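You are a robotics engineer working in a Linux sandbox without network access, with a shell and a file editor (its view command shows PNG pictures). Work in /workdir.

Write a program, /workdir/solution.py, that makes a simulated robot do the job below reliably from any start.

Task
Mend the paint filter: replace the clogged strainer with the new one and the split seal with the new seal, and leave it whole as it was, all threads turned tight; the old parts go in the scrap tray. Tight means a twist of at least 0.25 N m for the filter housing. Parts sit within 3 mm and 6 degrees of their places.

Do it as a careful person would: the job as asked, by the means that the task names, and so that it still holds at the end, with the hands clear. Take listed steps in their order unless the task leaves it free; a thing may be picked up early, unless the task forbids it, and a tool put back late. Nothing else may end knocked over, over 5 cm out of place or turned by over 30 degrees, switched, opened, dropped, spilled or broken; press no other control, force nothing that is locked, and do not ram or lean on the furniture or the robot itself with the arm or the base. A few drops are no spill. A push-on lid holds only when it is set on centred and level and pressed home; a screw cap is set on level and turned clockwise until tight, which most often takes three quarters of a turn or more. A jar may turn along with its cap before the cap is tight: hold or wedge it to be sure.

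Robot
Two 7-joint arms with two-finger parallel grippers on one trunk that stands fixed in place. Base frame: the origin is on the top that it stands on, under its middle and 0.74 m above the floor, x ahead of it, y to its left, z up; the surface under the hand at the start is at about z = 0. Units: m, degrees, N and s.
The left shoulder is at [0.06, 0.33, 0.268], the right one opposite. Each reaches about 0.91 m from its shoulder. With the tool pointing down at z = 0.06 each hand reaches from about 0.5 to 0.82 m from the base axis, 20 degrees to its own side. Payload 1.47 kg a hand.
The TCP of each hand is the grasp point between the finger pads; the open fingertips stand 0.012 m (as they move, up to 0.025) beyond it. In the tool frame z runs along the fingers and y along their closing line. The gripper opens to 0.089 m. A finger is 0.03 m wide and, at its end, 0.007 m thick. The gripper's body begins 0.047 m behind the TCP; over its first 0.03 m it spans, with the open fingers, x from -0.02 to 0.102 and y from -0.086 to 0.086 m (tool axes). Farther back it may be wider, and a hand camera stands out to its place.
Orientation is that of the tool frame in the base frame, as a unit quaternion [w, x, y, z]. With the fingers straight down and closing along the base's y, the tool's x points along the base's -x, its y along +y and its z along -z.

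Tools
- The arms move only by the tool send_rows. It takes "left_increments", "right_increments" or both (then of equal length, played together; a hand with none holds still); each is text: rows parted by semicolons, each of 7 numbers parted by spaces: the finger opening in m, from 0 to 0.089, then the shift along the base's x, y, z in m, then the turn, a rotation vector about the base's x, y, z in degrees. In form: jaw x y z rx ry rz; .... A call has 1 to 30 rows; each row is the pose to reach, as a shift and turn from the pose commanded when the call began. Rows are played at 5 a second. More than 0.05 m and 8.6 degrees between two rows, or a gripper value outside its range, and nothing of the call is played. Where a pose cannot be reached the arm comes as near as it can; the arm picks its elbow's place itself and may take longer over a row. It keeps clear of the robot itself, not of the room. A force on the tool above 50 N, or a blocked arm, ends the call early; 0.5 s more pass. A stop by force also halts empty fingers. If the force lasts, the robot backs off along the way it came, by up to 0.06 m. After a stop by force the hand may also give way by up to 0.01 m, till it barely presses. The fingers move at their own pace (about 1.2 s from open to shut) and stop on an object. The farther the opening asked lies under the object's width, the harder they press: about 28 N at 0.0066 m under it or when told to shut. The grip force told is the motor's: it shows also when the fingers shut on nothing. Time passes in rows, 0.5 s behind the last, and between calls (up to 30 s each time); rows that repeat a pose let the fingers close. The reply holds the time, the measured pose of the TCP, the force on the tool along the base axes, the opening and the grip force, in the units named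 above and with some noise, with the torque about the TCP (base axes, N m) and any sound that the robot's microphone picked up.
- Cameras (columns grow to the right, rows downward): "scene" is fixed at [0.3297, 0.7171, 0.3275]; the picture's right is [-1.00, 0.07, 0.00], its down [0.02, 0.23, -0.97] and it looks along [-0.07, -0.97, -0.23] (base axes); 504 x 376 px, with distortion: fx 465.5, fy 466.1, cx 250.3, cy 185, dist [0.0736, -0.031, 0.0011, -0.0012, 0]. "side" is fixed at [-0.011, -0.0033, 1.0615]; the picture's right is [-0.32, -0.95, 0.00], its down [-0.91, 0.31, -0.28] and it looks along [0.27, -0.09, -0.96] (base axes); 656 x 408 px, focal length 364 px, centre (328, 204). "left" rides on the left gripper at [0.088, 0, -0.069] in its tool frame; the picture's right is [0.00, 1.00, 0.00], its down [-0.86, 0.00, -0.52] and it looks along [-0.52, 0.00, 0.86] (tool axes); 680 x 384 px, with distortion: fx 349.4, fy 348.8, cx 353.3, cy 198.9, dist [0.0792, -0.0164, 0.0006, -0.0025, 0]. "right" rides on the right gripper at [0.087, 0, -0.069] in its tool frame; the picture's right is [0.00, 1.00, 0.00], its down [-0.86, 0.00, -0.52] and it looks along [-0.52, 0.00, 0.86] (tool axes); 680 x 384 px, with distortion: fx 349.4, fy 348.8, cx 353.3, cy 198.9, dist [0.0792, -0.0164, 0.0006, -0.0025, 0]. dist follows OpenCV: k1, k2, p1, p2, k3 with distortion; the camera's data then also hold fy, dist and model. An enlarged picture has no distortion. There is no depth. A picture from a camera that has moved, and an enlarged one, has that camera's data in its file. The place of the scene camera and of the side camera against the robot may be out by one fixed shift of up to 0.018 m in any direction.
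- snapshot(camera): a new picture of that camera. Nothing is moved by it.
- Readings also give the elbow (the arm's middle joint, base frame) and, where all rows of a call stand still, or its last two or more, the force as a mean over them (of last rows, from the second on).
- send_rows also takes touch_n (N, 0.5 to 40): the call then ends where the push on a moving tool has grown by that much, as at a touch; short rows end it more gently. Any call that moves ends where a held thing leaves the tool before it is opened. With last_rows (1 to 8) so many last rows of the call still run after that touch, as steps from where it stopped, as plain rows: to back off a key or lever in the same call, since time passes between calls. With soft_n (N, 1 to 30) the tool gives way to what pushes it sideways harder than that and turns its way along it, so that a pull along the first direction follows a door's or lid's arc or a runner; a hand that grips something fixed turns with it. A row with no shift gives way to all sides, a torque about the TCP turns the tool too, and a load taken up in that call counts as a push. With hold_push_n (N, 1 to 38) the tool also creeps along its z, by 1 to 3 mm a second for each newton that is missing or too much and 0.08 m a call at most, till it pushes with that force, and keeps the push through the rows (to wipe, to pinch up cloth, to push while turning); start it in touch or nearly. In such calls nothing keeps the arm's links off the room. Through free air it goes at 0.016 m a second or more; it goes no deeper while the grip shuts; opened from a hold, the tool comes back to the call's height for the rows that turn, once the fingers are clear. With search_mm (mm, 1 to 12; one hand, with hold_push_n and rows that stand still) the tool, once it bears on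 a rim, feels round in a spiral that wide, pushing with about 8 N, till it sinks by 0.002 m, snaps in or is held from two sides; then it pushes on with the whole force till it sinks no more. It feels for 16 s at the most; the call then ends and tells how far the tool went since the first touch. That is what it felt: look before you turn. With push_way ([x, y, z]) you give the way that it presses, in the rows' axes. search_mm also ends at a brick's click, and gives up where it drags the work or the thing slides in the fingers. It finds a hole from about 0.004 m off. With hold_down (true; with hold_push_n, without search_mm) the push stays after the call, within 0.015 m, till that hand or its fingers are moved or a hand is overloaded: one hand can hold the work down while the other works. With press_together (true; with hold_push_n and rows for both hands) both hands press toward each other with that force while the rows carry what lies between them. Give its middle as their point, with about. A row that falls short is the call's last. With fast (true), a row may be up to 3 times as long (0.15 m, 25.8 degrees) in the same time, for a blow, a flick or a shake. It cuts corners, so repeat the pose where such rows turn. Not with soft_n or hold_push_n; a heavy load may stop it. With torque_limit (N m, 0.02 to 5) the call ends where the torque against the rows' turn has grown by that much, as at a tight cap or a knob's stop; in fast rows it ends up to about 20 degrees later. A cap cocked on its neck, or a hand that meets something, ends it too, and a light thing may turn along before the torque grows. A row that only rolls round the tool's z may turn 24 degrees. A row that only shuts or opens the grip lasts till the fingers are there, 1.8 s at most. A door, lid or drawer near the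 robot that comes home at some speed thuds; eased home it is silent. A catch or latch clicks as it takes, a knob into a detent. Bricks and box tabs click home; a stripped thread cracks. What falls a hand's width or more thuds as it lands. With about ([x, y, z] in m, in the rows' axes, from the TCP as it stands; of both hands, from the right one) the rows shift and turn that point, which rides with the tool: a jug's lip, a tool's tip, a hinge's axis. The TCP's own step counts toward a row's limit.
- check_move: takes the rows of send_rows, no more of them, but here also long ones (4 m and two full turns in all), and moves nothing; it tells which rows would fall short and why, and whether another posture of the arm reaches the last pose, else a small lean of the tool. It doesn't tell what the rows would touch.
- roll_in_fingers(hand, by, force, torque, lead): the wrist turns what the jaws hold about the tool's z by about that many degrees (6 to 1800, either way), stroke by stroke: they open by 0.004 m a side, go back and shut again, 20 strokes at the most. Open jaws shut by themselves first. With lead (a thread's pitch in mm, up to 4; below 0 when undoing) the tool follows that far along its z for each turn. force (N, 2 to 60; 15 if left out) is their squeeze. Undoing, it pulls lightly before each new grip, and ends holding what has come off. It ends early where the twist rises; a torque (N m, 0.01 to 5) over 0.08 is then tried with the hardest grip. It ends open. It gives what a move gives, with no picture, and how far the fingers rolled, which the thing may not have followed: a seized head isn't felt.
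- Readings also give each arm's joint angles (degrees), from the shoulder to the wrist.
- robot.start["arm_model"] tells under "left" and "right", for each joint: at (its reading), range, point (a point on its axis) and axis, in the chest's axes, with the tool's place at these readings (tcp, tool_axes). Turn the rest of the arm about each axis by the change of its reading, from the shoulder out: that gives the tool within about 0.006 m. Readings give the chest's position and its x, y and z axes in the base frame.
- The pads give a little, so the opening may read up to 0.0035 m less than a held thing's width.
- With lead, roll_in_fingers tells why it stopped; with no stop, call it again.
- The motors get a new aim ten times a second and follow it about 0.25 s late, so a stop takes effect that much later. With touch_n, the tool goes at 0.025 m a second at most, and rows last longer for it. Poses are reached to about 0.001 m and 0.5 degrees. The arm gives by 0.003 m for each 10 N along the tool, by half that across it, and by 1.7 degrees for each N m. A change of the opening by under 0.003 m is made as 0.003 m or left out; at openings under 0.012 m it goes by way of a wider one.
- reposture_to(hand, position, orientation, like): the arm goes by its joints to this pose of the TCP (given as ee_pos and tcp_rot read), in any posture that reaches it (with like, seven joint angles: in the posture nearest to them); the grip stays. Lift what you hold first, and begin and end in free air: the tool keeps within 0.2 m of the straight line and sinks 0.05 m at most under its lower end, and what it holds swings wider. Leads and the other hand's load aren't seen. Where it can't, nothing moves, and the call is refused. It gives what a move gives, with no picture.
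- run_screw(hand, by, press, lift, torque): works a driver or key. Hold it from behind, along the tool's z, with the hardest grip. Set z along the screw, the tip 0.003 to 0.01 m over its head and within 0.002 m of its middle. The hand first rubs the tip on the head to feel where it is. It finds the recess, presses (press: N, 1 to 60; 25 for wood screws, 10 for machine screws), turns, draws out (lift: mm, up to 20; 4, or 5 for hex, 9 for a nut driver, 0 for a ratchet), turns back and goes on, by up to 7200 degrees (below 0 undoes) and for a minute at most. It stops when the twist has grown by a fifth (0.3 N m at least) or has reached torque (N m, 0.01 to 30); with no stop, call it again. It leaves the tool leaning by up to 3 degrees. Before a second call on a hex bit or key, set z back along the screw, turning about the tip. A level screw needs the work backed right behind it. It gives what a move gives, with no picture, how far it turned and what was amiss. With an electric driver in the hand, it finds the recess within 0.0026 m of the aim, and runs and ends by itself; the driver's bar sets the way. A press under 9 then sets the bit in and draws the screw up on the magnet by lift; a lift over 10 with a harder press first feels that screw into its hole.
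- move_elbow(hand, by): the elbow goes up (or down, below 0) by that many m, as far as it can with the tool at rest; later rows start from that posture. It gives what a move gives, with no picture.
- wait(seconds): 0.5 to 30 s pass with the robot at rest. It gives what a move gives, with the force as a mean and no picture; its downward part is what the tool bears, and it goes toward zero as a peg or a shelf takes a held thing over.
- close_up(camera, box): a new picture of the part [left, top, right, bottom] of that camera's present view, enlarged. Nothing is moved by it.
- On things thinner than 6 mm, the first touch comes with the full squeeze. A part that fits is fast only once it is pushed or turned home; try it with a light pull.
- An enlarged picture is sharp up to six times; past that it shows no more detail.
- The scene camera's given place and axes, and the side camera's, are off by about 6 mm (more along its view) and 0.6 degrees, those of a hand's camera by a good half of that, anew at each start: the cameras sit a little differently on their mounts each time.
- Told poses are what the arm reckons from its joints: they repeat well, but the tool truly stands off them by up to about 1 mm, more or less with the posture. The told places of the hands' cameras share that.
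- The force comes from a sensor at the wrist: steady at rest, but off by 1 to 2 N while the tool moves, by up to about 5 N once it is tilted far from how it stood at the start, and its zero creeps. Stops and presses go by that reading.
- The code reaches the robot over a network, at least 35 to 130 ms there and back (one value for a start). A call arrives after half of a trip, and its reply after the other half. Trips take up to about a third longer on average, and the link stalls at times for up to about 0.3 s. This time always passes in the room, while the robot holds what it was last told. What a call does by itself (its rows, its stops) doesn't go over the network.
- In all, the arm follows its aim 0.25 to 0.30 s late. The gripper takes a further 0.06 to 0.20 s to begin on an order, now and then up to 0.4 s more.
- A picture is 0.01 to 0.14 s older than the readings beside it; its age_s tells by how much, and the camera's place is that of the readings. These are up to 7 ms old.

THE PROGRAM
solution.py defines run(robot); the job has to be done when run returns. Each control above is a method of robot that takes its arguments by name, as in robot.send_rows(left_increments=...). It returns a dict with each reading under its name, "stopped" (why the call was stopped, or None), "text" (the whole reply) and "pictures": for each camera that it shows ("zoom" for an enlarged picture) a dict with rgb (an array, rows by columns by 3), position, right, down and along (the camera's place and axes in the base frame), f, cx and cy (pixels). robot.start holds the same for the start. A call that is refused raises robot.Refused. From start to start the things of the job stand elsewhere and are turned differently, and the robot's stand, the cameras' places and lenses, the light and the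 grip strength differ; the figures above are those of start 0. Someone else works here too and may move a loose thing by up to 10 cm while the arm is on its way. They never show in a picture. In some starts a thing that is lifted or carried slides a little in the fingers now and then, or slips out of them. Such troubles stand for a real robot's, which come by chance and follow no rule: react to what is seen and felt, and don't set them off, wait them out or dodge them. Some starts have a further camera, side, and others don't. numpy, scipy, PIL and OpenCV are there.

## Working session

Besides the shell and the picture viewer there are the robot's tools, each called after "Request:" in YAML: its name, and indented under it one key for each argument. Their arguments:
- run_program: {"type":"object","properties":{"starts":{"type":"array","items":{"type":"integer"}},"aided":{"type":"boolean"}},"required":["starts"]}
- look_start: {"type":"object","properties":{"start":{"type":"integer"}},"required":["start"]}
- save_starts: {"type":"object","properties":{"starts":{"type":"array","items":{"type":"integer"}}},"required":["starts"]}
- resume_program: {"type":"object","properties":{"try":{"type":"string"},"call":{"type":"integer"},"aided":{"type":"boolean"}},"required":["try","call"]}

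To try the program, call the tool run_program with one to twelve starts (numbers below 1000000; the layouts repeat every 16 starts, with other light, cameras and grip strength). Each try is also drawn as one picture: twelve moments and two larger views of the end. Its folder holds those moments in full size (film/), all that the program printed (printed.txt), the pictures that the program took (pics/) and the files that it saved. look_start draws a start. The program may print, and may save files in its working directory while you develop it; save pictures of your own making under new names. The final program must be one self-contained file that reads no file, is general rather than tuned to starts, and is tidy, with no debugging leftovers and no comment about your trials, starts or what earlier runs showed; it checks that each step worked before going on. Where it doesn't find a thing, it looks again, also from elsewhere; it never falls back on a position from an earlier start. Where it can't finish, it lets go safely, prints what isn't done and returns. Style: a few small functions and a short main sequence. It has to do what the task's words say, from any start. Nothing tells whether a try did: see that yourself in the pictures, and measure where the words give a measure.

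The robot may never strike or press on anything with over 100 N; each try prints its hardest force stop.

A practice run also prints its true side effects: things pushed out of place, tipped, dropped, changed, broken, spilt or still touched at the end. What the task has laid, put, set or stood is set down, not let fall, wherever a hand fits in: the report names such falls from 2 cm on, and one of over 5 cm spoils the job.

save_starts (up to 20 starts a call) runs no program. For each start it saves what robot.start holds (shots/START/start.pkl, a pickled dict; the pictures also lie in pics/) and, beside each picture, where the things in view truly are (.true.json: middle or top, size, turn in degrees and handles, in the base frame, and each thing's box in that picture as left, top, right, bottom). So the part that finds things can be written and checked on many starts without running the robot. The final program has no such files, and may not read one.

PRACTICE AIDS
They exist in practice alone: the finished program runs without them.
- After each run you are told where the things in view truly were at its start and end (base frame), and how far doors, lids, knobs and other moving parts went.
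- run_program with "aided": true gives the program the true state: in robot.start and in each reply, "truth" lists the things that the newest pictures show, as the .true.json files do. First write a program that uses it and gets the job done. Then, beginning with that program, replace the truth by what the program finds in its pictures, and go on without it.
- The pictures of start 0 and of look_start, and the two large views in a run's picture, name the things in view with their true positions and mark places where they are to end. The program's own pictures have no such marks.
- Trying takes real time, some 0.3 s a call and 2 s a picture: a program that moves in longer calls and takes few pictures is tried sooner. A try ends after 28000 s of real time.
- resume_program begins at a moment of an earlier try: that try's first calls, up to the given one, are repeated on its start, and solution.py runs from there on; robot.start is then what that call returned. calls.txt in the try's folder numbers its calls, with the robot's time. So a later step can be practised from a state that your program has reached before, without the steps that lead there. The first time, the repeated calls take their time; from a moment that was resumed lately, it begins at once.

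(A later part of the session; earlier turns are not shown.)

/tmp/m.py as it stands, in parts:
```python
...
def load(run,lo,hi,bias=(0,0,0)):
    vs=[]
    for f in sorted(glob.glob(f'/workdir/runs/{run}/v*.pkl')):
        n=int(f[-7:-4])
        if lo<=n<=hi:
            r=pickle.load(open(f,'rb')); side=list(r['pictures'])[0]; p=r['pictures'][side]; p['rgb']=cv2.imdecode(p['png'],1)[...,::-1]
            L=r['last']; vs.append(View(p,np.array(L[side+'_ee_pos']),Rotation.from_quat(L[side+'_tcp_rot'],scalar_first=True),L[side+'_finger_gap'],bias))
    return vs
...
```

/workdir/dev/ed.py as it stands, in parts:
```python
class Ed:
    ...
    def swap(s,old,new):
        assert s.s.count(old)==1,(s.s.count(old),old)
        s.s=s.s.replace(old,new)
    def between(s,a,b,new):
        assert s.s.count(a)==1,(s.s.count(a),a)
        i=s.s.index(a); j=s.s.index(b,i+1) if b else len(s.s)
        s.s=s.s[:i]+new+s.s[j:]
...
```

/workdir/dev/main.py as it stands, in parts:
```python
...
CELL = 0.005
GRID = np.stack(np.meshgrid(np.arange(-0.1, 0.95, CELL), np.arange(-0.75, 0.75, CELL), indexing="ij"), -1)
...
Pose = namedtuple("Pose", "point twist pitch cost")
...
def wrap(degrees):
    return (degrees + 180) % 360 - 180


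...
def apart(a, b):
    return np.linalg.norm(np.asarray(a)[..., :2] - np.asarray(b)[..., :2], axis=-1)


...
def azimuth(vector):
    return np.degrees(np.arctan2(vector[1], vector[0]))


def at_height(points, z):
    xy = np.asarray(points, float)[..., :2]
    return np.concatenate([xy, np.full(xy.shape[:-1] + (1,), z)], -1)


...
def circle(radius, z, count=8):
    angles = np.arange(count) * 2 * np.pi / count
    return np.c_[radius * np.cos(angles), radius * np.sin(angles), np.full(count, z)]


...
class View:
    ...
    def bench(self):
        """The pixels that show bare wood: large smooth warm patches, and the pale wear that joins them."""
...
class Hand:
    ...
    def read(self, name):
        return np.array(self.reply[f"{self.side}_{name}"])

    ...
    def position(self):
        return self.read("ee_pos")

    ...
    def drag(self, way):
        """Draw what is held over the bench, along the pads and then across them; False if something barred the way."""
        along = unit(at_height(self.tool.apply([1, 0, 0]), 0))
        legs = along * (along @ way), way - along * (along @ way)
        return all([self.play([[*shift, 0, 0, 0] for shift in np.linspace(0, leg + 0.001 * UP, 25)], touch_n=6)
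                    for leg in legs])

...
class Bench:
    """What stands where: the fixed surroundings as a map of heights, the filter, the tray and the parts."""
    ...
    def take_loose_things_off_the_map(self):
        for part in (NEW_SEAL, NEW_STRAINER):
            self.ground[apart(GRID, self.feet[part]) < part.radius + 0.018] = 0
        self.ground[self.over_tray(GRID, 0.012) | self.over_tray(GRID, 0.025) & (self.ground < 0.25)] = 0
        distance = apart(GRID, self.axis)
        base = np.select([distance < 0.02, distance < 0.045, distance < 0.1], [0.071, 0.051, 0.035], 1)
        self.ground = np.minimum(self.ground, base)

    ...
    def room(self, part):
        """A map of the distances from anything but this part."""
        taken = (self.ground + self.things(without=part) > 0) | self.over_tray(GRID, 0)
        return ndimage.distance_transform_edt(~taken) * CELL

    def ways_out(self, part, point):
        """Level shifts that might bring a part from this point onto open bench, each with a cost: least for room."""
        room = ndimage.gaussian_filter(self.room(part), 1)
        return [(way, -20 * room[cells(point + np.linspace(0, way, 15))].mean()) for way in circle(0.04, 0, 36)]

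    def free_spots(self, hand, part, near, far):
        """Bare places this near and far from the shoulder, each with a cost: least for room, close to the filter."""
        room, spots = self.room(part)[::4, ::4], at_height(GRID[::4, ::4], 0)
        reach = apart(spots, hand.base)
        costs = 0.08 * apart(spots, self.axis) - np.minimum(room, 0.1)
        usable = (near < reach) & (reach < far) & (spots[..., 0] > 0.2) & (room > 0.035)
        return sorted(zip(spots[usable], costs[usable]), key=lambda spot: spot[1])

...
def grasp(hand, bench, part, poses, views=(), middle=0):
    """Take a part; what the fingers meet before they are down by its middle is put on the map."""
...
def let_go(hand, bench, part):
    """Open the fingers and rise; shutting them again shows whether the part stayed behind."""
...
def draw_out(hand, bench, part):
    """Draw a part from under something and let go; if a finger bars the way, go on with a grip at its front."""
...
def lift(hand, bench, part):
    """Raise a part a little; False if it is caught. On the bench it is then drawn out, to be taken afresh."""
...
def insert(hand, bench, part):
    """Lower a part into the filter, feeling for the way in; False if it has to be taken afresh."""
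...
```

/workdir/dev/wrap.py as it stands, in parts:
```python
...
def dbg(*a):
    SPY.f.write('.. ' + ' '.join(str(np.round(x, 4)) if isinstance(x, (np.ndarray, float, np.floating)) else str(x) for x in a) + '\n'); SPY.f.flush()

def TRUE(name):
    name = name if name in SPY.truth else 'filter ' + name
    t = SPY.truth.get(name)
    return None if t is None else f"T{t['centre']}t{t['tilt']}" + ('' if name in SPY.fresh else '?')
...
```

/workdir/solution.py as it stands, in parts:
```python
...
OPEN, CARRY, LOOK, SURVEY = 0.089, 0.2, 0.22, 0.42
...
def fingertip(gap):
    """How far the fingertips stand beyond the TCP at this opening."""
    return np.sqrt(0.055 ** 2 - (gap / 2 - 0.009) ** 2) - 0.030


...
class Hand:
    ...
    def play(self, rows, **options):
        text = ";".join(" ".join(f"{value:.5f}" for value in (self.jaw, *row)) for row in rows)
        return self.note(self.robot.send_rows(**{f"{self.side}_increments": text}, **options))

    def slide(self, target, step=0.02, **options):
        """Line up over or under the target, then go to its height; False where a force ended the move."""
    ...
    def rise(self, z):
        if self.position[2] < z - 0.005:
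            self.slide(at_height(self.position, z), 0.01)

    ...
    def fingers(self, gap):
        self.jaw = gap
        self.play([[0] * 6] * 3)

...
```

```bash
cd /workdir; sed -n 700,1100p dev/main.py
```

```text
    feet = [fit_outline(view, HOUSING, guess, reach)[0] for view in views]
    fit = optimize.least_squares(misses, [*guess[:2], 0, 0], loss="soft_l1", f_scale=0.0002).x
    dbg('  sight', misses(fit) * 1000)
    return at_height(fit[:2], guess[2]), at_height(fit[2:], 0)


def centre_on_filter(hand, bench):
    """Correct the camera from as far as it will look at the bench, then find the filter's axis from close by."""
    far = bench.post(hand, bench.axis, LOOK + HOUSING.seat + HOUSING.height)
    rough, hand.bias = sight_housing(hand, bench.axis, far, 0.016)
    dbg('axis', rough, 'bias', hand.bias, TRUE('filter housing'))
    bench.axis, _ = sight_housing(hand, rough, at_height(rough, 0.25), 0.006)
    dbg('axis', bench.axis, 'bias', hand.bias, TRUE('filter housing'))
    for part in (HOUSING, RETAINER, OLD_STRAINER, CORE, OLD_SEAL):
        bench.feet[part] = at_height(bench.axis, part.seat)


def set_out(hand, bench, point, z):
    """Give the post next to a point, after going round anything tall that the arc to it would pass closely."""
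    post = bench.post(hand, point, z)
    start, end = (complex(*(place[:2] - hand.base)) for place in (hand.position, post))
    arc = start * (end / start) ** np.arange(0, 1, 0.2)
    places = hand.base + np.c_[arc.real, arc.imag]
    for place in places[bench.headroom()[cells(places)] < 0.1]:
        detour = bench.post(hand, place, z)
        if apart(detour, hand.position) > 0.03:
            dbg('detour', hand.position, place, bench.headroom()[cells(place[None])], detour, post)
            hand.go(detour, hand.twist)
    return post


def look_at(hand, bench, part, point, z=LOOK, twists=ALL_ROUND):
    """Views from all round a point, with the other parts that stand on the bench left out."""
    hand.rise(z)
    hand.fingers(OPEN)
    views = hand.look_round(set_out(hand, bench, point, z), twists)
    for view, (other, foot) in product(views, bench.feet.items()):
        if other is not part and foot[2] < 0.01:
            view.hide(foot + np.vstack([circle(other.radius + 0.004, level) for level in (0, other.height + 0.008)]))
    return views


def search(hand, bench, part, misses=()):
    """Look ever wider for a part that may have fallen or been moved; gives how it lies, and the views."""
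    last, finds = bench.feet[part], []
    earlier = () if part in (NEW_SEAL, NEW_STRAINER) else bench.views
    for lookout, z in [(last, LOOK), *((last + shift, SURVEY) for shift in (0, *circle(0.25, 0, 4)))]:
        views = look_at(hand, bench, part, lookout, z)
        area = at_height(GRID[(bench.ground < 0.1) & (apart(GRID, hand.position) < 1.2 * z)], 0)
        places = [*leads(views, earlier, part, area), at_height(bench.axis, part.seat)]
        rough = [find_pose(views, earlier, part, place) for place in places]
        find = max(rough, key=lambda find: find.score * all(apart(find.middle, seen.middle) > 0.03 for seen in finds))
        dbg('far', part.name, z, np.round([f.score for f in rough], 2), find.middle, TRUE(part.name))
        if z != LOOK or apart(find.middle, lookout) > 0.05:
            views = look_at(hand, bench, part, find.middle)
            find = find_pose(views, earlier, part, at_height(bench.axis if find.floor else find.middle, find.floor))
        dbg('near', part.name, find.score, find.middle, tilt(find.axis), azimuth(find.axis), TRUE(part.name))
        if find.score > part.sure:
            bench.feet[part] = at_height(find.middle, find.floor)
            return find, views
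        finds.append(find)
    doubts = [(0.04 + apart(find.middle, last) ** 2) * 2 ** count_near(misses, find.middle) for find in finds]
    find = finds[np.argmax([find.score / doubt for find, doubt in zip(finds, doubts)])]
    if find.score < FAINT or len(misses) > 5:
        raise Trouble(f"the {part.name} was not found")
    dbg('weak', part.name, find.score, find.middle)
    return find, ()


def locate(hand, bench, part):
    """Measure a part where it was left, or else search for it; gives how it lies, and the views."""
    foot, views = bench.feet[part], ()
    if apart(foot, bench.axis) > 0.005:
        views = look_at(hand, bench, part, foot, twists=(-120, 0, 120))
        foot = spot(views, part, foot + square(0.02, 0.004))
        dbg('locate', part.name, 'guess', bench.feet[part], foot, len(views), TRUE(part.name))
        if foot is None:
            return search(hand, bench, part)
    bench.feet[part] = foot
    return Find(np.inf, foot + part.height / 2 * UP, UP, foot[2]), views


def from_above(part, *spots):
    """The poses that hold a standing part at these spots, each of which is a foot with a cost."""
    return [Pose(foot + part.grasp * UP, twist, 0, cost) for foot, cost in spots for twist in range(-160, 161, 10)]


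def hover(hand, bench, part, poses, z, views=()):
    """Swing over that one of these poses which leaves the gripper most room, and give it."""
    hand.rise(z)
    if hand.position[2] < z - 0.04:
        raise Slipped("the hand was held back")
    for pose in bench.by_room(hand, part, poses, views)[:40]:
        over, post = at_height(pose.point, z), set_out(hand, bench, pose.point, z)
        direct = apart(post, over) < 0.02 and not pose.pitch
        if (direct or hand.go(post, pose.twist)) and hand.go(over, pose.twist, pose.pitch):
            return pose
    raise Trouble(f"the place of the {part.name} is out of reach")


def grasp(hand, bench, part, poses, views=(), middle=0):
    """Take a part; what the fingers meet before they are down by its middle is put on the map."""
    pose = hover(hand, bench, part, poses, LOOK, views)
    target, hand.jaw = pose.point, opening(part)
    hand.slide(at_height(target, LOOK))
    if hand.slide(target + 0.008 * UP, 0.005, touch_n=6):
        hand.slide(target, 0.002, touch_n=6)
    tips = hand.position + hand.tool.apply(finger_points(hand.jaw))
    if hand.position[2] < target[2] + 0.004 or tips[:, 2].min() < middle:
        hand.fingers(0)
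    else:
        np.maximum.at(bench.ground, cells(tips), tips[:, 2].min() + 0.02)
        bench.blocked.append(pose)
    dbg('grasp', part.name, hand.holds(part), 'off', (hand.position - target) * 1000, 'F', hand.tool.inv().apply(hand.read('contact_force')))
    return hand.holds(part)


def lower(hand, bench, part, poses, near=0.02):
    """Carry the held part to one of these poses and lower it until it touches; gives how far over the pose that was."""
    target = hover(hand, bench, part, poses, CARRY + part.grasp).point
    if hand.slide(target + near * UP, 0.005, touch_n=4):
        hand.slide(target - 0.008 * UP, 0.0015, touch_n=3)
    dbg('touch', part.name, (hand.position[2] - target[2]) * 1000)
    return hand.position[2] - target[2]


def let_go(hand, bench, part):
    """Open the fingers and rise; shutting them again shows whether the part stayed behind."""
    if not hand.holds(part):
        raise Slipped("the part is no longer held")
    start = hand.position
    bench.feet[part] = at_height(bench.axis, part.seat) if apart(start, bench.axis) < 0.015 else at_height(start, 0)
    for extra in (0, 0.012, 0.024):
        hand.fingers(min(opening(part) + extra, OPEN))
        hand.slide(at_height(start, max(start[2] + 0.07, part.height + 0.05)), 0.01)
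        hand.fingers(0)
        dbg('let go', part.name, not hand.holds(part), bench.feet[part])
        if not hand.holds(part):
            return
        hand.slide(start - 0.01 * UP, 0.003, touch_n=3)
    raise Trouble(f"the {part.name} clings to the fingers")


def draw_out(hand, bench, part):
    """Draw a part from under something and let go; if a finger bars the way, go on with a grip at its front."""
    z = hand.position[2]
    if not hand.drag(min(bench.ways_out(part, hand.position), key=lambda way: way[1])[0]):
        middle = at_height(hand.position, z)
        poses = [Pose(middle + 0.3 * way, wrap(azimuth(way) + turn - azimuth(middle[:2] - hand.base)), 0, cost)
                 for way, cost in bench.ways_out(part, middle) for turn in (0, 180)]
        dbg('barred', hand.position, TRUE(part.name))
        let_go(hand, bench, part)
        if not grasp(hand, bench, part, poses):
            return
        hand.drag(3 * at_height(hand.position - middle, 0))
    let_go(hand, bench, part)


def lift(hand, bench, part):
    """Raise a part a little; False if it is caught. On the bench it is then drawn out, to be taken afresh."""
    if hand.comes_away(0.03):
        return True
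    dbg('caught', part.name, hand.position)
    if apart(hand.position, bench.axis) > 0.06:
        draw_out(hand, bench, part)
    return False


def park(hand, bench, part):
    lower(hand, bench, part, from_above(part, *bench.free_spots(hand, part, 0.24, 0.62)[:2]))
    let_go(hand, bench, part)
    return True


def in_tray(hand, bench, part):
    """Look for the tray again, and tell whether it is round the part."""
    centre, _ = bench.tray
    bench.tray = spot_tray(look_at(hand, bench, None, centre, twists=(-120, 0, 120)), centre + square(0.13, 0.01))
    dbg('tray', bench.tray, TRUE('scrap tray'))
    if bench.tray is None:
        raise Trouble("the tray was not found")
    return bench.over_tray(bench.feet[part], -0.012)


def scrap(hand, bench, part):
    """Set an old part down on the tray's floor; if something higher is met, park it to try afresh."""
    if lower(hand, bench, part, from_above(part, *bench.tray_spots(hand, part))) < 0.018:
        let_go(hand, bench, part)
    else:
        park(hand, bench, part)
    return in_tray(hand, bench, part)


def insert(hand, bench, part):
    """Lower a part into the filter, feeling for the way in; False if it has to be taken afresh."""
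    rest = at_height(bench.axis, part.seat + THREAD_LENGTH * (part is HOUSING))
    home = rest[2] + part.grasp
    if lower(hand, bench, part, from_above(part, (rest, 0)), part.entry - rest[2] + 0.015) > 0.003 and hand.holds(part):
        hand.play([[0] * 6] * 5, hold_push_n=6, search_mm=3)
        dbg('searched', part.name, (hand.position - at_height(rest, home)) * 1000)
        hand.slide(at_height(hand.position, home - 0.006), 0.0015, touch_n=3)
        dbg('touch', part.name, (hand.position - at_height(rest, home)) * 1000)
    high = hand.position[2] - home
    if high > 0.008 and hand.holds(part):
        return not park(hand, bench, part)
    let_go(hand, bench, part)
    return abs(high) < 0.003


def take_off(hand, bench, part):
    """Turn the housing anticlockwise, stroke by stroke, until it comes away under a light pull, and park it."""
    for _ in range(12):
        if hand.comes_away(0.012):
            return park(hand, bench, part)
        hand.fingers(opening(part))
        hand.spin(-120)
        hand.fingers(0)
        hand.spin(120)
    raise Trouble("the housing does not come off")


def screw_on(hand, bench, part):
    """Set the housing on and tighten it; it has to take its whole thread before the twist rises."""
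    if not (insert(hand, bench, part) and grasp(hand, bench, part, from_above(part, (bench.feet[part], 0)))):
        return False
    rolled = hand.tighten(part)
    dbg('tight', rolled, rolled > 0)
    if rolled < 800:
        hand.fingers(0)
        return not take_off(hand, bench, part)
    hand.rise(SURVEY)
    print(f"The housing is tight: its twist rose to {TIGHT} N m after {rolled:.0f} degrees.")
    return True


def setting_down(part, middle, axis):
    """The pitch and the TCP's height that set down a part held this way, upright or else flat, and a cost."""
    pitches = np.arange(-30, 91)
    tools = Rotation.from_euler("XY", [[180, pitch] for pitch in pitches], degrees=True)
    axes = tools.apply(axis)
    heights = resting_height(part, axes) - tools.apply(middle)[:, 2]
    drops = np.maximum(0.001 - heights - (tools.as_matrix()[:, 2] @ gripper_points(2 * part.radius).T).min(1), 0)
    leans = np.arctan2(apart(axes, UP), axes[:, 2] if part.knob else abs(axes[:, 2]))
    stands = (leans < 0.6 * np.arctan2(part.radius, part.height / 2)) & (drops < 0.003)
    costs = np.where(stands, leans + 100 * drops, 1.2 + abs(leans - np.pi / 2) + 30 * drops)
    return pitches[costs.argmin()], (heights + drops)[costs.argmin()], costs.min()


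def side_grips(hand, part, middle, axis):
    """Poses that take a part across its axis; those cost more from which it cannot be swung upright."""
    levels = np.linspace(-1, 1, 5) * (part.height / 2 - 0.01) if part.height > 0.05 else [0.016 - part.height / 2]
    headings = range(0, 360, 20) if abs(axis[2]) > 0.96 else (azimuth(axis), azimuth(-axis))
    for level, heading, pitch in product(levels, headings, (-30, -15, 0, 15, 30, 45)):
        tool = pointing_down(heading, pitch)
        tip = middle + level * axis + tool.apply(0.012 * UP)
        tip[2] = max(tip[2], 0.002 + 0.015 * np.sin(np.radians(abs(pitch))))
        point = tip - tool.apply(fingertip(2 * part.radius) * UP)
        held = tool.inv().apply([middle - point, axis])
        if held[0, 2] - resting_height(part, held[1]) > -0.042:
            _, height, cost = setting_down(part, *held)
            cost = 0.4 * cost + 0.003 * abs(pitch + 15) + 3 * abs(height - 0.7 * part.height)
            yield Pose(point, wrap(heading - azimuth(point[:2] - hand.base)), pitch, cost)


def stand_up(hand, bench, part, middle, axis):
    """Set a part that is held from the side down elsewhere, upright if the grip allows; False if it is caught."""
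    pitch, height, _ = setting_down(part, *hand.tool.inv().apply([middle - hand.position, axis]))
    dbg('tip', part.name, pitch, height, _)
    if not lift(hand, bench, part):
        return False
    poses = [Pose(at_height(spot, height), twist, pitch, cost + 0.5 * (apart(spot, middle) < 0.08))
             for spot, cost in bench.free_spots(hand, part, 0.38, 0.58)[::3] for twist in (-90, -65, 65, 90)]
    lower(hand, bench, part, poses)
    let_go(hand, bench, part)
    hand.rise(CARRY + 0.07)
    hand.go(hand.position, np.sign(hand.twist) * 90)
    return True


def move(hand, bench, part, put):
    """Take a part and put it somewhere, starting afresh whenever it was missed, caught, lost or misplaced."""
    misses = []
    for attempt in range(14):
        try:
            find, views = search(hand, bench, part, misses) if attempt else locate(hand, bench, part)
            score, middle, axis, floor = find
            rests = score > part.sure and middle[2] < resting_height(part, axis) + 0.012
            if put is scrap and rests and (part is OLD_SEAL or attempt > 4) and in_tray(hand, bench, part):
                return
            if axis is UP and 0.215 < apart(middle, hand.base) < 0.69 and count_near(misses, middle) % 3 == 0:
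                if not grasp(hand, bench, part, from_above(part, (middle - part.height / 2 * UP, 0)), views):
                    misses.append(middle)
                elif (floor or lift(hand, bench, part)) and put(hand, bench, part):
                    return
            elif not (grasp(hand, bench, part, side_grips(hand, part, middle, axis), views, middle[2])
                      and stand_up(hand, bench, part, middle, axis)):
                misses.append(middle)
        except Slipped:
            bench.feet[part] = at_height(hand.position, 0)
            dbg('slipped', part.name, hand.position)
        hand.fingers(opening(part))
    raise Trouble(f"the {part.name} could not be put in its place")


def withdraw(hand):
    """Set down whatever is still held, and take the hand away."""
    with suppress(Slipped, hand.robot.Refused):
        if hand.read("grip_force") > 5 and hand.read("finger_gap") > 0.005:
            hand.slide(at_height(hand.position, 0.02), 0.005, touch_n=4)
    with suppress(Slipped, hand.robot.Refused):
        hand.fingers(min(hand.read("finger_gap") + 0.012, OPEN))
        hand.rise(SURVEY)


STEPS = [(HOUSING, take_off), (RETAINER, park), (OLD_STRAINER, scrap), (CORE, park), (OLD_SEAL, scrap),
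         (NEW_SEAL, insert), (CORE, insert), (NEW_STRAINER, insert), (RETAINER, insert), (HOUSING, screw_on)]


def run(robot):
    hand, steps = None, list(STEPS)
    try:
        hand, bench = survey(robot)
        dbg('survey', hand.side, *[(p.name, np.round(f, 3), TRUE(p.name)) for p, f in bench.feet.items()], bench.tray, TRUE('scrap tray'))
        centre_on_filter(hand, bench)
        while steps:
            move(hand, bench, *steps[0])
            steps.pop(0)
    except (Trouble, robot.Refused) as trouble:
        if hand:
            withdraw(hand)
        left = ", ".join(f"{put.__name__.replace('_', ' ')} the {part.name}" for part, put in steps)
        print(f"Stopped: {trouble}. Not done: {left}.")
```

```bash
cd /workdir; cat /tmp/m.py; cat /tmp/dr.sh; cat dev/res120.py; cat dev/mk.sh dev/clean.sh dev/batch.sh; ls runs 2>/dev/null | tail -20; ls
```

```text
import sys,pickle,glob
exec(open('/workdir/dev/main.py').read()); dbg=lambda *a:None; TRUE=lambda n:None
def load(run,lo,hi,bias=(0,0,0)):
    vs=[]
    for f in sorted(glob.glob(f'/workdir/runs/{run}/v*.pkl')):
        n=int(f[-7:-4])
        if lo<=n<=hi:
            r=pickle.load(open(f,'rb')); side=list(r['pictures'])[0]; p=r['pictures'][side]; p['rgb']=cv2.imdecode(p['png'],1)[...,::-1]
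            L=r['last']; vs.append(View(p,np.array(L[side+'_ee_pos']),Rotation.from_quat(L[side+'_tcp_rot'],scalar_first=True),L[side+'_finger_gap'],bias))
    return vs
if __name__=='__main__':
    b=Bench(load('036_start120',5,32)); b.take_loose_things_off_the_map()
    near=carve(load('036_start120',236,251))
    ims=[]
    for g in (b.ground,near):
        im=cv2.applyColorMap((np.clip(g/0.1,0,1)*255).astype(np.uint8),cv2.COLORMAP_JET)
        i,j=cells(np.array([[0.25,-0.25],[0.6,0.15]])); im=cv2.resize(im[i[0]:i[1],j[0]:j[1]],None,fx=8,fy=8,interpolation=0)
        for p in [(0.414,-0.074),(0.427,-0.056),(0.412,-0.048),(0.396,-0.032)]:
            cv2.circle(im,(int((p[1]+0.25)/CELL*8+4),int((p[0]-0.25)/CELL*8+4)),int(0.026/CELL*8),(255,255,255),1)
        ims.append(im)
    cv2.imwrite('/workdir/tmp/m.png',np.hstack(ims))
cd /workdir; for r in "$@"; do echo == $r; grep -E "^(\.\.|>> S)|/25', 6\] p=" runs/$r/log.txt | grep -vE "cand|  pose |^.. far|detour|tray|let go .* True" | sed -E 's/0\.00000/0/g; s/ +/ /g; s/ F=.* q=\[[^]]*\]//; s/ F \[.*//; s/stopped in.*/TOUCH/; s/ t=[0-9.]+ send_rows//' | cut -c1-150; done

# ---- practice: rebuild the state of an earlier try and do one step ----
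import pickle, glob
def _load(run, lo, hi):
    vs = []
    for f in sorted(glob.glob(f'/workdir/runs/{run}/v*.pkl')):
        if lo <= int(f[-7:-4]) <= hi:
            r = pickle.load(open(f, 'rb')); side = list(r['pictures'])[0]; p = r['pictures'][side]; p['rgb'] = cv2.imdecode(p['png'], 1)[..., ::-1]
            L = r['last']; vs.append(View(p, np.array(L[side + '_ee_pos']), Rotation.from_quat(L[side + '_tcp_rot'], scalar_first=True), L[side + '_finger_gap']))
    return vs
def run(robot):
    first = pickle.load(open('/workdir/runs/036_start120/v000.pkl', 'rb'))
    robot.start = dict(robot.start); robot.start['arm_model'] = first['arm_model']
    hand = Hand(robot, 'left'); hand.bias = np.array(BIAS)
    bench = Bench(_load('036_start120', 5, 32)); bench.take_loose_things_off_the_map(); bench.axis = np.array(AXIS)
    bench.feet.update({HOUSING: np.array([0.22, 0.01, 0]), RETAINER: np.array([0.279, 0.23, 0]), CORE: np.array([0.259, -0.11, 0]),
                       OLD_STRAINER: np.array([0.6, 0.209, 0]), OLD_SEAL: np.array([0.512, 0.224, 0]), NEW_SEAL: at_height(hand.position, 0)})
    try: move(hand, bench, NEW_SEAL, insert)
    except Trouble as t: print('Stopped', t)
AXIS, BIAS = (0.3755, 0.0925, 0.06), (0.001, -0.0003, 0)
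#!/bin/bash
cd /workdir/dev; cat main.py $1 wrap.py > /workdir/solution.py; python3 -c "import ast;ast.parse(open('/workdir/solution.py').read())"
#!/bin/bash
cd /workdir/dev; grep -v '^ *dbg(' main.py | python3 -c "import sys;print(sys.stdin.read().rstrip())" > /workdir/solution.py
python3 -c "import ast;ast.parse(open('/workdir/solution.py').read())"
grep -nE "dbg|TRUE|HELD|truth|open\(|pickle" /workdir/solution.py; awk 'length>120{print NR": "length}' /workdir/solution.py; wc -l /workdir/solution.py
#!/bin/bash
# digest of a batch: batch.sh 036
cd /workdir/runs; date -u
for r in $1_*; do echo "== $r detours $(grep -c '^.. detour' $r/log.txt)"
 grep -E "MOVED (leaflet|scrap)|leant|its limit|was blocked|hardest" $r/log.txt | sed -E 's/ p=.*q=\[[^]]*\]//' | cut -c1-200 | head -3
 /workdir/dev/dg.sh $r 150 | grep -vE "reposture|detour|^tight|housing is tight" | sed -E 's/^#[0-9]+ t=[0-9.]+ (send_rows|repo) .* p=(\[[^]]*\]).*/  SLIP \2/'
done
035_start117
035_start119
036_start120
036_start121
036_start122
036_start123
036_start124
036_start125
036_start126
036_start127
036_start128
036_start129
036_start130
036_start131
037_start120
038_start120
039_start120
040_start120
041_start120
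042_start120
dev
pics
runs
shots
solution.py
start0
tmp
```

```bash
cd /workdir; python3 /tmp/m.py; for r in 037 038; do /tmp/dr.sh ${r}_start120 | head -70; done
```

```text
== 037_start120
== 038_start120
.. locate new seal guess [0.4497 0.0158 0. ] None 3 T[0.414, -0.074, 0.005]t0
.. near new seal 0.7198 [ 0.4149 -0.0733 0.0045] 0.0 0.0 T[0.414, -0.074, 0.005]t0
.. grasp new seal True off [1.4284 0.0873 0.8 ]
.. caught new seal [ 0.4174 -0.0746 0.027 ]
#58 ['0 -0.01779 0.02015 0.00100 0 0 0 /25', 6] p=[0.4125, -0.0695, 0.0251] TOUCH
#59 ['0 -0.03461 -0.03055 0.00100 0 0 0 /25', 6] p=[0.4126, -0.0697, 0.025] TOUCH
.. barred [ 0.4126 -0.0697 0.025 ] [-0.0476 -0.0153 0. ] T[0.413, -0.069, 0.005]t0
.. grasp new seal False off [-0.1757 -0.2279 27.1 ]
.. near new seal 0.6951 [ 0.4126 -0.0689 0.0045] 0.0 0.0 T[0.412, -0.07, 0.005]t0
.. grasp new seal True off [ 0.4513 -0.2244 1. ]
.. caught new seal [ 0.4137 -0.0699 0.0248]
#97 ['0 -0.01284 0.01447 0.00100 0 0 0 /25', 6] p=[0.4009, -0.0545, 0.0253] 
#98 ['0 -0.05586 -0.04957 0.00100 0 0 0 /25', 6] p=[0.3994, -0.0562, 0.0253] TOUCH
.. barred [ 0.3994 -0.0562 0.0253] [-0.0544 -0.0488 0. ] T[0.4, -0.057, 0.005]t0
.. grasp new seal True off [0.0326 0.3131 1.3 ]
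#109 ['0 -0.05423 -0.04899 0.00100 0 0 0 /25', 6] p=[0.3364, -0.1131, 0.0261] 
#110 ['0 -0.00017 0.00019 0.00100 0 0 0 /25', 6] p=[0.3365, -0.1128, 0.0272] 
.. near new seal 1.2945 [ 0.3451 -0.1045 0.0045] 0.0 0.0 T[0.345, -0.105, 0.005]t0
.. grasp new seal True off [-0.0303 -0.1323 -0.3 ]
.. touch new seal 0.0grep: runs/037_start120/log.txt: No such file or directory
```

View /workdir/tmp/m.png

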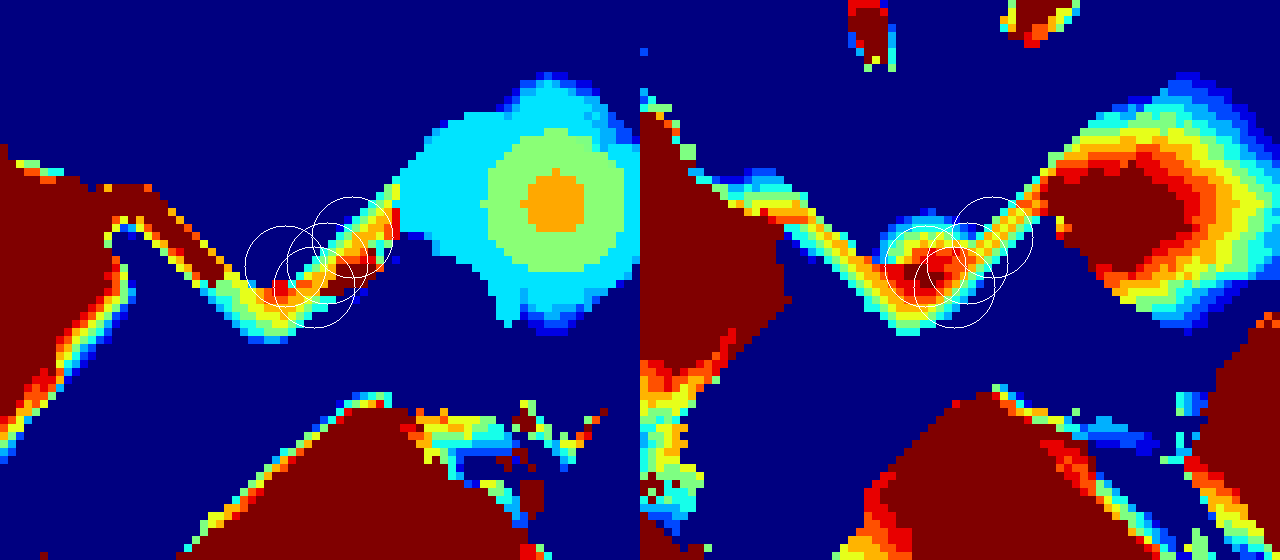

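```bash
cd /workdir; cat > /tmp/m2.py <<'E'
exec(open('/tmp/m.py').read().split("if __name__")[0])
b=Bench(load('036_start120',5,32)); b.take_loose_things_off_the_map()
pts=[(0.414,-0.074),(0.427,-0.056),(0.412,-0.048),(0.396,-0.032),(0.400,-0.057),(0.4126,-0.0697),(0.39,-0.045),(0.385,-0.035),(0.405,-0.062),(0.43,-0.03),(0.42,-0.11),(0.44,-0.08)]
print('normal',azimuth([-0.76,-0.65]))
ways=circle(1,0,72)
for sig in (1.5,2,3):
  for r in (0.008,0.012,0.02):
    crowd=ndimage.gaussian_filter((b.ground>0)*1.0,sig)
    out=[]
    for p in pts:
        q=(np.array([*p,0])+r*ways)[:,:2]
        v=ndimage.map_coordinates(crowd,((q-GRID[0,0])/CELL).T,order=1)
        out.append(round(azimuth(ways[v.argmin()])))
    print(sig,r,out)
for r in (0.03,0.035,0.04):
    print('centroid',r,[round(azimuth(np.array(p)-GRID[(b.ground>0)&(apart(GRID,p)<r)].mean(0))) for p in pts])
E
python3 /tmp/m2.py
```

```text
normal -139.46084825851656
1.5 0.008 [-160, -135, -135, -130, -130, -145, -130, -140, -130, 20, 140, -170]
1.5 0.012 [-150, -140, -135, -130, -140, -150, -120, -145, -140, 30, 145, -170]
1.5 0.02 [-160, -145, -130, -140, -140, -150, -130, -140, -140, 10, 140, -170]
2 0.008 [-160, -140, -135, -130, -130, -150, -130, -140, -130, 30, 140, -175]
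2 0.012 [-150, -145, -135, -135, -140, -150, -125, -145, -140, 30, 145, -175]
2 0.02 [-160, -145, -130, -140, -140, -150, -130, -140, -140, 30, 140, -170]
3 0.008 [-160, 35, -135, -135, -130, -150, -135, -135, -140, 35, 145, 20]
3 0.012 [-155, -145, -135, -135, -140, -155, -130, -135, -140, 35, 145, 15]
3 0.02 [-160, 35, -135, -135, -140, -150, -135, -135, -140, 40, 150, 25]
centroid 0.03 [-153, 137, -127, -142, -129, -148, -134, -136, -135, 34, 150, 93]
centroid 0.035 [-159, -126, -124, -141, -136, -152, -134, -136, -138, 36, 160, 47]
centroid 0.04 [-161, 21, -125, -135, -134, -154, -135, -137, -138, 37, 174, 13]
```

```bash
cd /workdir/dev; cp main.py main_v9.py; cat > /tmp/e.py <<'E'
import sys; sys.path.insert(0,'/workdir/dev')
from ed import Ed
with Ed() as e:
    e.between('    def ways_out(self, part, point):','    def free_spots(','''    def way_out(self, part, point):
        """The level direction that leads most squarely away from what stands around a point."""
        taken, ways = GRID[self.room(part) == 0], circle(1, 0, 72)
        crowding = np.exp(-(apart(point + 0.012 * ways[:, None], taken) / 0.014) ** 2).sum(1)
        return ways[crowding.argmin()]

''')
    e.between('def draw_out(','def lift(','''def draw_out(hand, bench, part):
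    """Draw a part from under something and let go; if a finger bars the way, go on with a grip at its front."""
    z = hand.position[2]
    if not hand.drag(0.04 * bench.way_out(part, hand.position)):
        way = bench.way_out(part, hand.position)
        front = at_height(hand.position, z) + 0.7 * part.radius * way
        twist = azimuth(way) - azimuth(front[:2] - hand.base)
        dbg('barred', hand.position, azimuth(way), TRUE(part.name))
        let_go(hand, bench, part)
        if not grasp(hand, bench, part, [Pose(front, wrap(twist + turn), 0, 0) for turn in (0, 180)]):
            return
        hand.drag(0.04 * way)
    let_go(hand, bench, part)


''')
E
cat ed.py; python3 /tmp/e.py; grep -n "def way_out" -A8 main.py; grep -n "def draw_out" -A20 main.py; ./mk.sh res120.py
```

```text
class Ed:
    def __init__(s, f='/workdir/dev/main.py'): s.f=f; s.s=open(f).read()
    def swap(s,old,new):
        assert s.s.count(old)==1,(s.s.count(old),old)
        s.s=s.s.replace(old,new)
    def between(s,a,b,new):
        assert s.s.count(a)==1,(s.s.count(a),a)
        i=s.s.index(a); j=s.s.index(b,i+1) if b else len(s.s)
        s.s=s.s[:i]+new+s.s[j:]
    def __enter__(s): return s
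    def __exit__(s,t,*a):
        if t is None: open(s.f,'w').write(s.s)
644:    def way_out(self, part, point):
645-        """The level direction that leads most squarely away from what stands around a point."""
646-        taken, ways = GRID[self.room(part) == 0], circle(1, 0, 72)
647-        crowding = np.exp(-(apart(point + 0.012 * ways[:, None], taken) / 0.014) ** 2).sum(1)
648-        return ways[crowding.argmin()]
649-
650-    def free_spots(self, hand, part, near, far):
651-        """Bare places this near and far from the shoulder, each with a cost: least for room, close to the filter."""
652-        room, spots = self.room(part)[::4, ::4], at_height(GRID[::4, ::4], 0)
844:def draw_out(hand, bench, part):
845-    """Draw a part from under something and let go; if a finger bars the way, go on with a grip at its front."""
846-    z = hand.position[2]
847-    if not hand.drag(0.04 * bench.way_out(part, hand.position)):
848-        way = bench.way_out(part, hand.position)
849-        front = at_height(hand.position, z) + 0.7 * part.radius * way
850-        twist = azimuth(way) - azimuth(front[:2] - hand.base)
851-        dbg('barred', hand.position, azimuth(way), TRUE(part.name))
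852-        let_go(hand, bench, part)
853-        if not grasp(hand, bench, part, [Pose(front, wrap(twist + turn), 0, 0) for turn in (0, 180)]):
854-            return
855-        hand.drag(0.04 * way)
856-    let_go(hand, bench, part)
857-
858-
859-def lift(hand, bench, part):
860-    """Raise a part a little; False if it is caught. On the bench it is then drawn out, to be taken afresh."""
861-    if hand.comes_away(0.03):
862-        return True
863-    dbg('caught', part.name, hand.position)
864-    if apart(hand.position, bench.axis) > 0.06:
```

Request:
resume_program:
  try: "036_start120"
  call: 213
  aided: true

```text
start 120: the program ran to its end; ended at 1687 s after 575 calls; force stops 0; side effects: none; picture: runs/043_start120/film.png
truly, at the start (base frame, m): new seal middle [0.45, 0.015, 0.005], turned -160.0 degrees; new strainer middle [0.423, 0.266, 0.035], turned 136.0 degrees; filter housing middle [0.375, 0.092, 0.117], turned -135.0 degrees; split seal middle [0.375, 0.092, 0.056], turned -135.0 degrees; scrap tray top [0.541, 0.207, 0.004], turned -31.0 degrees
truly, at the end (base frame, m): filter core middle [0.259, -0.11, 0.048], turned -163.0 degrees; new seal middle [0.427, -0.088, 0.005], turned -168.0 degrees; new strainer middle [0.423, 0.266, 0.035], turned 136.0 degrees; filter retainer middle [0.279, 0.23, 0.011], turned -123.0 degrees; filter housing middle [0.22, 0.01, 0.057], turned -51.0 degrees; clogged strainer middle [0.6, 0.209, 0.039], turned 169.0 degrees; split seal middle [0.512, 0.224, 0.009], turned -1.0 degrees; scrap tray top [0.541, 0.207, 0.004], turned -31.0 degrees; scrap tray middle [0.541, 0.207, 0.018], turned -31.0 degrees; leaflet middle [0.712, 0.062, 0.133], turned -133.0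 degrees
Stopped the new seal could not be put in its place
```

Request:
resume_program:
  try: "036_start120"
  call: 289
  aided: true

```text
start 120: the program ran to its end; ended at 1755 s after 537 calls; force stops 0; side effects: none; picture: runs/044_start120/film.png
truly, at the start (base frame, m): new seal middle [0.45, 0.015, 0.005], turned -160.0 degrees; new strainer middle [0.423, 0.266, 0.035], turned 136.0 degrees; filter housing middle [0.375, 0.092, 0.117], turned -135.0 degrees; split seal middle [0.375, 0.092, 0.056], turned -135.0 degrees; scrap tray top [0.541, 0.207, 0.004], turned -31.0 degrees
truly, at the end (base frame, m): filter core middle [0.259, -0.11, 0.048], turned -163.0 degrees; new seal middle [0.414, -0.07, 0.005], turned -153.0 degrees; new strainer middle [0.423, 0.266, 0.035], turned 136.0 degrees; filter retainer middle [0.279, 0.23, 0.011], turned -123.0 degrees; filter housing middle [0.22, 0.01, 0.057], turned -51.0 degrees; clogged strainer middle [0.6, 0.209, 0.039], turned 169.0 degrees; split seal middle [0.512, 0.224, 0.009], turned -1.0 degrees; scrap tray top [0.541, 0.207, 0.004], turned -31.0 degrees; scrap tray middle [0.541, 0.207, 0.018], turned -31.0 degrees; leaflet middle [0.712, 0.062, 0.133], turned -133.0 degrees
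Stopped the new seal could not be put in its place
```

Request:
resume_program:
  try: "036_start120"
  call: 374
  aided: true

```text
start 120: the program ran to its end; ended at 1965 s after 576 calls; force stops 0; side effects: none; picture: runs/045_start120/film.png
truly, at the start (base frame, m): new seal middle [0.45, 0.015, 0.005], turned -160.0 degrees; new strainer middle [0.423, 0.266, 0.035], turned 136.0 degrees; filter housing middle [0.375, 0.092, 0.117], turned -135.0 degrees; split seal middle [0.375, 0.092, 0.056], turned -135.0 degrees; scrap tray top [0.541, 0.207, 0.004], turned -31.0 degrees
truly, at the end (base frame, m): filter core middle [0.259, -0.11, 0.048], turned -163.0 degrees; new seal middle [0.426, -0.042, 0.005], turned -141.0 degrees; new strainer middle [0.423, 0.266, 0.035], turned 136.0 degrees; filter retainer middle [0.279, 0.23, 0.011], turned -123.0 degrees; filter housing middle [0.22, 0.01, 0.057], turned -51.0 degrees; clogged strainer middle [0.6, 0.209, 0.039], turned 169.0 degrees; split seal middle [0.512, 0.224, 0.009], turned -1.0 degrees; scrap tray top [0.541, 0.207, 0.004], turned -31.0 degrees; scrap tray middle [0.541, 0.207, 0.018], turned -31.0 degrees; leaflet middle [0.712, 0.062, 0.133], turned -133.0 degrees
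Stopped the new seal could not be put in its place
```

```bash
cd /workdir; /tmp/dr.sh 043_start120 | head -48; /tmp/dr.sh 045_start120 | head -24
```

```text
== 043_start120
.. locate new seal guess [0.4497 0.0158 0. ] None 3 T[0.414, -0.074, 0.005]t0
.. near new seal 0.7168 [ 0.415 -0.0733 0.0045] 0.0 0.0 T[0.414, -0.074, 0.005]t0
.. grasp new seal True off [4.4411 1.7293 2.2 ]
.. caught new seal [ 0.4197 -0.0717 0.0262]
#58 ['0 -0.00230 0.00377 0.00100 0 0 0 /25', 6] p=[0.4176, -0.0678, 0.0277] 
#59 ['0 -0.03396 -0.02067 0.00100 0 0 0 /25', 6] p=[0.4164, -0.068, 0.0274] TOUCH
.. barred [ 0.4164 -0.068 0.0274] -150.0 T[0.417, -0.069, 0.006]t0
.. grasp new seal False off [ 0.9617 -0.9 27.9 ]
.. near new seal 0.6766 [ 0.4166 -0.0677 0.0045] 0.0 0.0 T[0.416, -0.069, 0.005]t0
.. grasp new seal True off [2.2581 1.1945 1.3 ]
.. caught new seal [ 0.4192 -0.0664 0.025 ]
#97 ['0 0.00339 -0.00844 0.00100 0 0 0 /25', 6] p=[0.4234, -0.0739, 0.0253] 
#98 ['0 -0.03615 -0.01450 0.00100 0 0 0 /25', 6] p=[0.4235, -0.074, 0.0252] TOUCH
.. barred [ 0.4235 -0.074 0.0252] -160.0 T[0.424, -0.075, 0.005]t0
.. grasp new seal False off [ 0.7024 -0.0752 31.3 ]
.. near new seal 0.5755 [ 0.4236 -0.0741 0.0045] 0.0 0.0 T[0.423, -0.075, 0.005]t0
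.. grasp new seal True off [-0.1653 0.2395 0.2 ]
.. caught new seal [ 0.4242 -0.0741 0.0239]
#136 ['0 -0.00433 0.00698 0.00100 0 0 0 /25', 6] p=[0.4199, -0.0666, 0.0246] 
#137 ['0 -0.03325 -0.02066 0.00100 0 0 0 /25', 6] p=[0.4165, -0.0688, 0.0248] TOUCH
.. barred [ 0.4165 -0.0688 0.0248] -145.0 T[0.417, -0.07, 0.006]t0
.. grasp new seal False off [-0.0914 -0.8609 30.3 ]
.. near new seal 0.6679 [ 0.4176 -0.069 0.0045] 0.0 0.0 T[0.417, -0.07, 0.005]t0
.. grasp new seal True off [2.2638 0.7801 0.2 ]
.. caught new seal [ 0.4205 -0.069 0.027 ]
#175 ['0 0.00213 -0.00532 0.00100 0 0 0 /25', 6] p=[0.4225, -0.0728, 0.0249] TOUCH
#176 ['0 -0.03677 -0.01468 0.00100 0 0 0 /25', 6] p=[0.4221, -0.0723, 0.025] TOUCH
.. barred [ 0.4221 -0.0723 0.025 ] -155.0 T[0.422, -0.073, 0.005]t0
.. grasp new seal False off [ 0.3948 -1.2083 28.8 ]
.. near new seal 0.5948 [ 0.4228 -0.0719 0.0045] 0.0 0.0 T[0.422, -0.073, 0.005]t0
.. grasp new seal True off [2.2421 0.588 1. ]
.. caught new seal [ 0.4255 -0.0725 0.0268]
#214 ['0 0.00116 -0.00550 0.00100 0 0 0 /25', 6] p=[0.4261, -0.0757, 0.0248] 
#215 ['0 -0.03875 -0.00819 0.00100 0 0 0 /25', 6] p=[0.4261, -0.0767, 0.0248] TOUCH
.. barred [ 0.4261 -0.0767 0.0248] -165.0 T[0.426, -0.077, 0.005]t0
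.. grasp new seal False off [ 0.3799 -1.3895 29.6 ]
.. near new seal 0.5447 [ 0.4265 -0.0773 0.0045] 0.0 0.0 T[0.426, -0.078, 0.005]t0
.. grasp new seal True off [1.3967 0.0069 0.4 ]
.. caught new seal [ 0.4279 -0.0769 0.0244]
#253 ['0 0.00031 -0.00903 0.00100 0 0 0 /25', 6] p=[0.4283, -0.0849, 0.0247] 
#254 ['0 -0.03894 -0.00132 0.00100 0 0 0 /25', 6] p=[0.4283, -0.0853, 0.0244] TOUCH
.. barred [ 0.4283 -0.0853 0.0244] 175.0 T[0.428, -0.085, 0.005]t0
.. grasp new seal False off [-0.0693 -0.1862 32. ]
.. near new seal 0.4912 [ 0.4281 -0.0857 0.0045] 0.0 0.0 T[0.428, -0.087, 0.005]t0
.. grasp new seal True off [-0.0508 -0.5842 0.2 ]
.. caught new seal [ 0.4287 -0.0863 0.024 ]
#292 ['0 -0.00035 -0.00237 0.00100 0 0 0 /25', 6] p=[0.4283, -0.089, 0.0246] 
== 045_start120
.. locate new seal guess [ 0.4173 -0.0509 0. ] [ 0.4221 -0.0449 0. ] 3 T[0.422, -0.045, 0.005]t0
.. grasp new seal True off [-0. -0.1 0.9]
.. caught new seal [ 0.4225 -0.0453 0.025 ]
#19 ['0 -0.00163 0.00360 0.00100 0 0 0 /25', 6] p=[0.4196, -0.042, 0.026] 
#20 ['0 0.03627 0.01640 0.00100 0 0 0 /25', 6] p=[0.4242, -0.0401, 0.0252] TOUCH
.. barred [ 0.4242 -0.0401 0.0252] 25.0 T[0.424, -0.041, 0.005]t0
.. grasp new seal False off [7.052e-01 8.300e-03 3.000e+01]
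.. near new seal 0.6345 [ 0.4242 -0.0404 0.0045] 0.0 0.0 T[0.424, -0.041, 0.005]t0
.. grasp new seal True off [0.4426 0.1851 0. ]
.. caught new seal [ 0.4246 -0.0405 0.0239]
#61 ['0 -0.00019 0.00042 0.00100 0 0 0 /25', 6] p=[0.4245, -0.0403, 0.025] 
#62 ['0 0.03644 0.01648 0.00100 0 0 0 /25', 6] p=[0.4245, -0.0404, 0.0249] TOUCH
.. barred [ 0.4245 -0.0404 0.0249] 25.0 T[0.425, -0.041, 0.006]t0
.. grasp new seal False off [ 1.5052 -0.1917 30.8 ]
.. near new seal 0.6219 [ 0.4243 -0.0405 0.0045] 0.0 0.0 T[0.425, -0.041, 0.005]t0
.. grasp new seal True off [0.4261 0.1166 0.4 ]
.. caught new seal [ 0.4251 -0.0408 0.0242]
#103 ['0 -0.00010 0.00022 0.00100 0 0 0 /25', 6] p=[0.4247, -0.0407, 0.0254] 
#104 ['0 0.03635 0.01668 0.00100 0 0 0 /25', 6] p=[0.4247, -0.0407, 0.0253] TOUCH
.. barred [ 0.4247 -0.0407 0.0253] 25.0 T[0.425, -0.041, 0.006]t0
.. grasp new seal False off [ 0.1052 1.1083 31.2 ]
.. near new seal 0.6317 [ 0.4248 -0.0409 0.0045] 0.0 0.0 T[0.425, -0.041, 0.005]t0
.. grasp new seal True off [-0.1883 -0.2357 -0.1 ]
```

```bash
cd /workdir/dev; cat > /tmp/e.py <<'E'
import sys; sys.path.insert(0,'/workdir/dev')
from ed import Ed
with Ed() as e:
    e.between('def draw_out(','def lift(','''def draw_out(hand, bench, part):
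    """Let go of a caught part and slide it into the open, with the shut fingers pressed on its free edge."""
    way = bench.way_out(part, hand.position)
    edge = at_height(hand.position, fingertip(0)) + part.radius * way
    let_go(hand, bench, part)
    hand.slide(at_height(edge, hand.position[2]))
    hand.slide(edge, 0.003, touch_n=3)
    dbg('pressed', hand.position, azimuth(way), TRUE(part.name))
    hand.play([[*shift, 0, 0, 0] for shift in np.linspace(0, 0.04 * way, 25)], hold_push_n=4)
    dbg('slid', hand.position, hand.read('contact_force'), TRUE(part.name))
    hand.rise(LOOK)


''')
E
python3 /tmp/e.py; ./mk.sh res120.py; sed -i "s/for attempt in range(14):/for attempt in range(4):/" ../solution.py
```

```text
(no output)
```

Request:
resume_program:
  try: "036_start120"
  call: 374
  aided: true

```text
start 120: the program ran to its end; ended at 854 s after 65 calls; force stops 0; side effects: none; picture: runs/046_start120/film.png
truly, at the start (base frame, m): new seal middle [0.45, 0.015, 0.005], turned -160.0 degrees; new strainer middle [0.423, 0.266, 0.035], turned 136.0 degrees; filter housing middle [0.375, 0.092, 0.117], turned -135.0 degrees; split seal middle [0.375, 0.092, 0.056], turned -135.0 degrees; scrap tray top [0.541, 0.207, 0.004], turned -31.0 degrees
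truly, at the end (base frame, m): filter core middle [0.259, -0.11, 0.048], turned -163.0 degrees; new seal middle [0.376, 0.091, 0.056], turned -166.0 degrees; new strainer middle [0.423, 0.266, 0.035], turned 136.0 degrees; filter retainer middle [0.279, 0.23, 0.011], turned -123.0 degrees; filter housing middle [0.22, 0.01, 0.057], turned -51.0 degrees; clogged strainer middle [0.6, 0.209, 0.039], turned 169.0 degrees; split seal middle [0.512, 0.224, 0.009], turned -1.0 degrees; scrap tray top [0.541, 0.207, 0.004], turned -31.0 degrees; scrap tray middle [0.541, 0.207, 0.018], turned -31.0 degrees; leaflet middle [0.712, 0.062, 0.133], turned -133.0 degrees
```

```bash
cd /workdir; /tmp/dr.sh 046_start120 | head -40
```

```text
== 046_start120
.. locate new seal guess [ 0.4173 -0.0509 0. ] [ 0.4219 -0.0445 0. ] 3 T[0.422, -0.045, 0.005]t0
.. grasp new seal True off [ 0.2 -0. -0.1]
.. caught new seal [ 0.4223 -0.0449 0.0243]
.. pressed [ 0.4448 -0.0324 0.0334] 30.0 T[0.423, -0.046, 0.004]t0
.. slid [ 0.4784 -0.0139 0.0335] [-1.3 -1.1 4.7] T[0.457, -0.027, 0.004]t0
.. near new seal 1.286 [ 0.4566 -0.0259 0.0045] 0.0 0.0 T[0.457, -0.026, 0.005]t0
.. grasp new seal True off [-0.0218 0.375 0. ]
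.. touch new seal 0.2
```

```bash
cd /workdir/dev; cat > /tmp/e.py <<'E'
import sys; sys.path.insert(0,'/workdir/dev')
from ed import Ed
with Ed() as e:
    e.between('    def drag(self, way):','    def fingers(','')
    e.swap("0.04 * way, 25)], hold_push_n=4)","0.04 * way, 25)], hold_push_n=4, touch_n=10)")
    e.swap("""    dbg('slid', hand.position, hand.read('contact_force'), TRUE(part.name))
    hand.rise(LOOK)
""","""    dbg('slid', hand.position, hand.read('contact_force'), hand.reply['stopped'], TRUE(part.name))
    hand.rise(LOOK)
""")
E
python3 /tmp/e.py; ./mk.sh res120.py; sed -i "s/for attempt in range(14):/for attempt in range(5):/" ../solution.py
```

```text
(no output)
```

Request:
resume_program:
  try: "036_start120"
  call: 213
  aided: true

```text
start 120: the program ran to its end; ended at 617 s after 98 calls; force stops 0; side effects: none; picture: runs/047_start120/film.png
truly, at the start (base frame, m): new seal middle [0.45, 0.015, 0.005], turned -160.0 degrees; new strainer middle [0.423, 0.266, 0.035], turned 136.0 degrees; filter housing middle [0.375, 0.092, 0.117], turned -135.0 degrees; split seal middle [0.375, 0.092, 0.056], turned -135.0 degrees; scrap tray top [0.541, 0.207, 0.004], turned -31.0 degrees
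truly, at the end (base frame, m): filter core middle [0.259, -0.11, 0.048], turned -163.0 degrees; new seal middle [0.375, 0.092, 0.056], turned -157.0 degrees; new strainer middle [0.423, 0.266, 0.035], turned 136.0 degrees; filter retainer middle [0.279, 0.23, 0.011], turned -123.0 degrees; filter housing middle [0.22, 0.01, 0.057], turned -51.0 degrees; clogged strainer middle [0.6, 0.209, 0.039], turned 169.0 degrees; split seal middle [0.512, 0.224, 0.009], turned -1.0 degrees; scrap tray top [0.541, 0.207, 0.004], turned -31.0 degrees; scrap tray middle [0.541, 0.207, 0.018], turned -31.0 degrees; leaflet middle [0.712, 0.062, 0.133], turned -133.0 degrees
```

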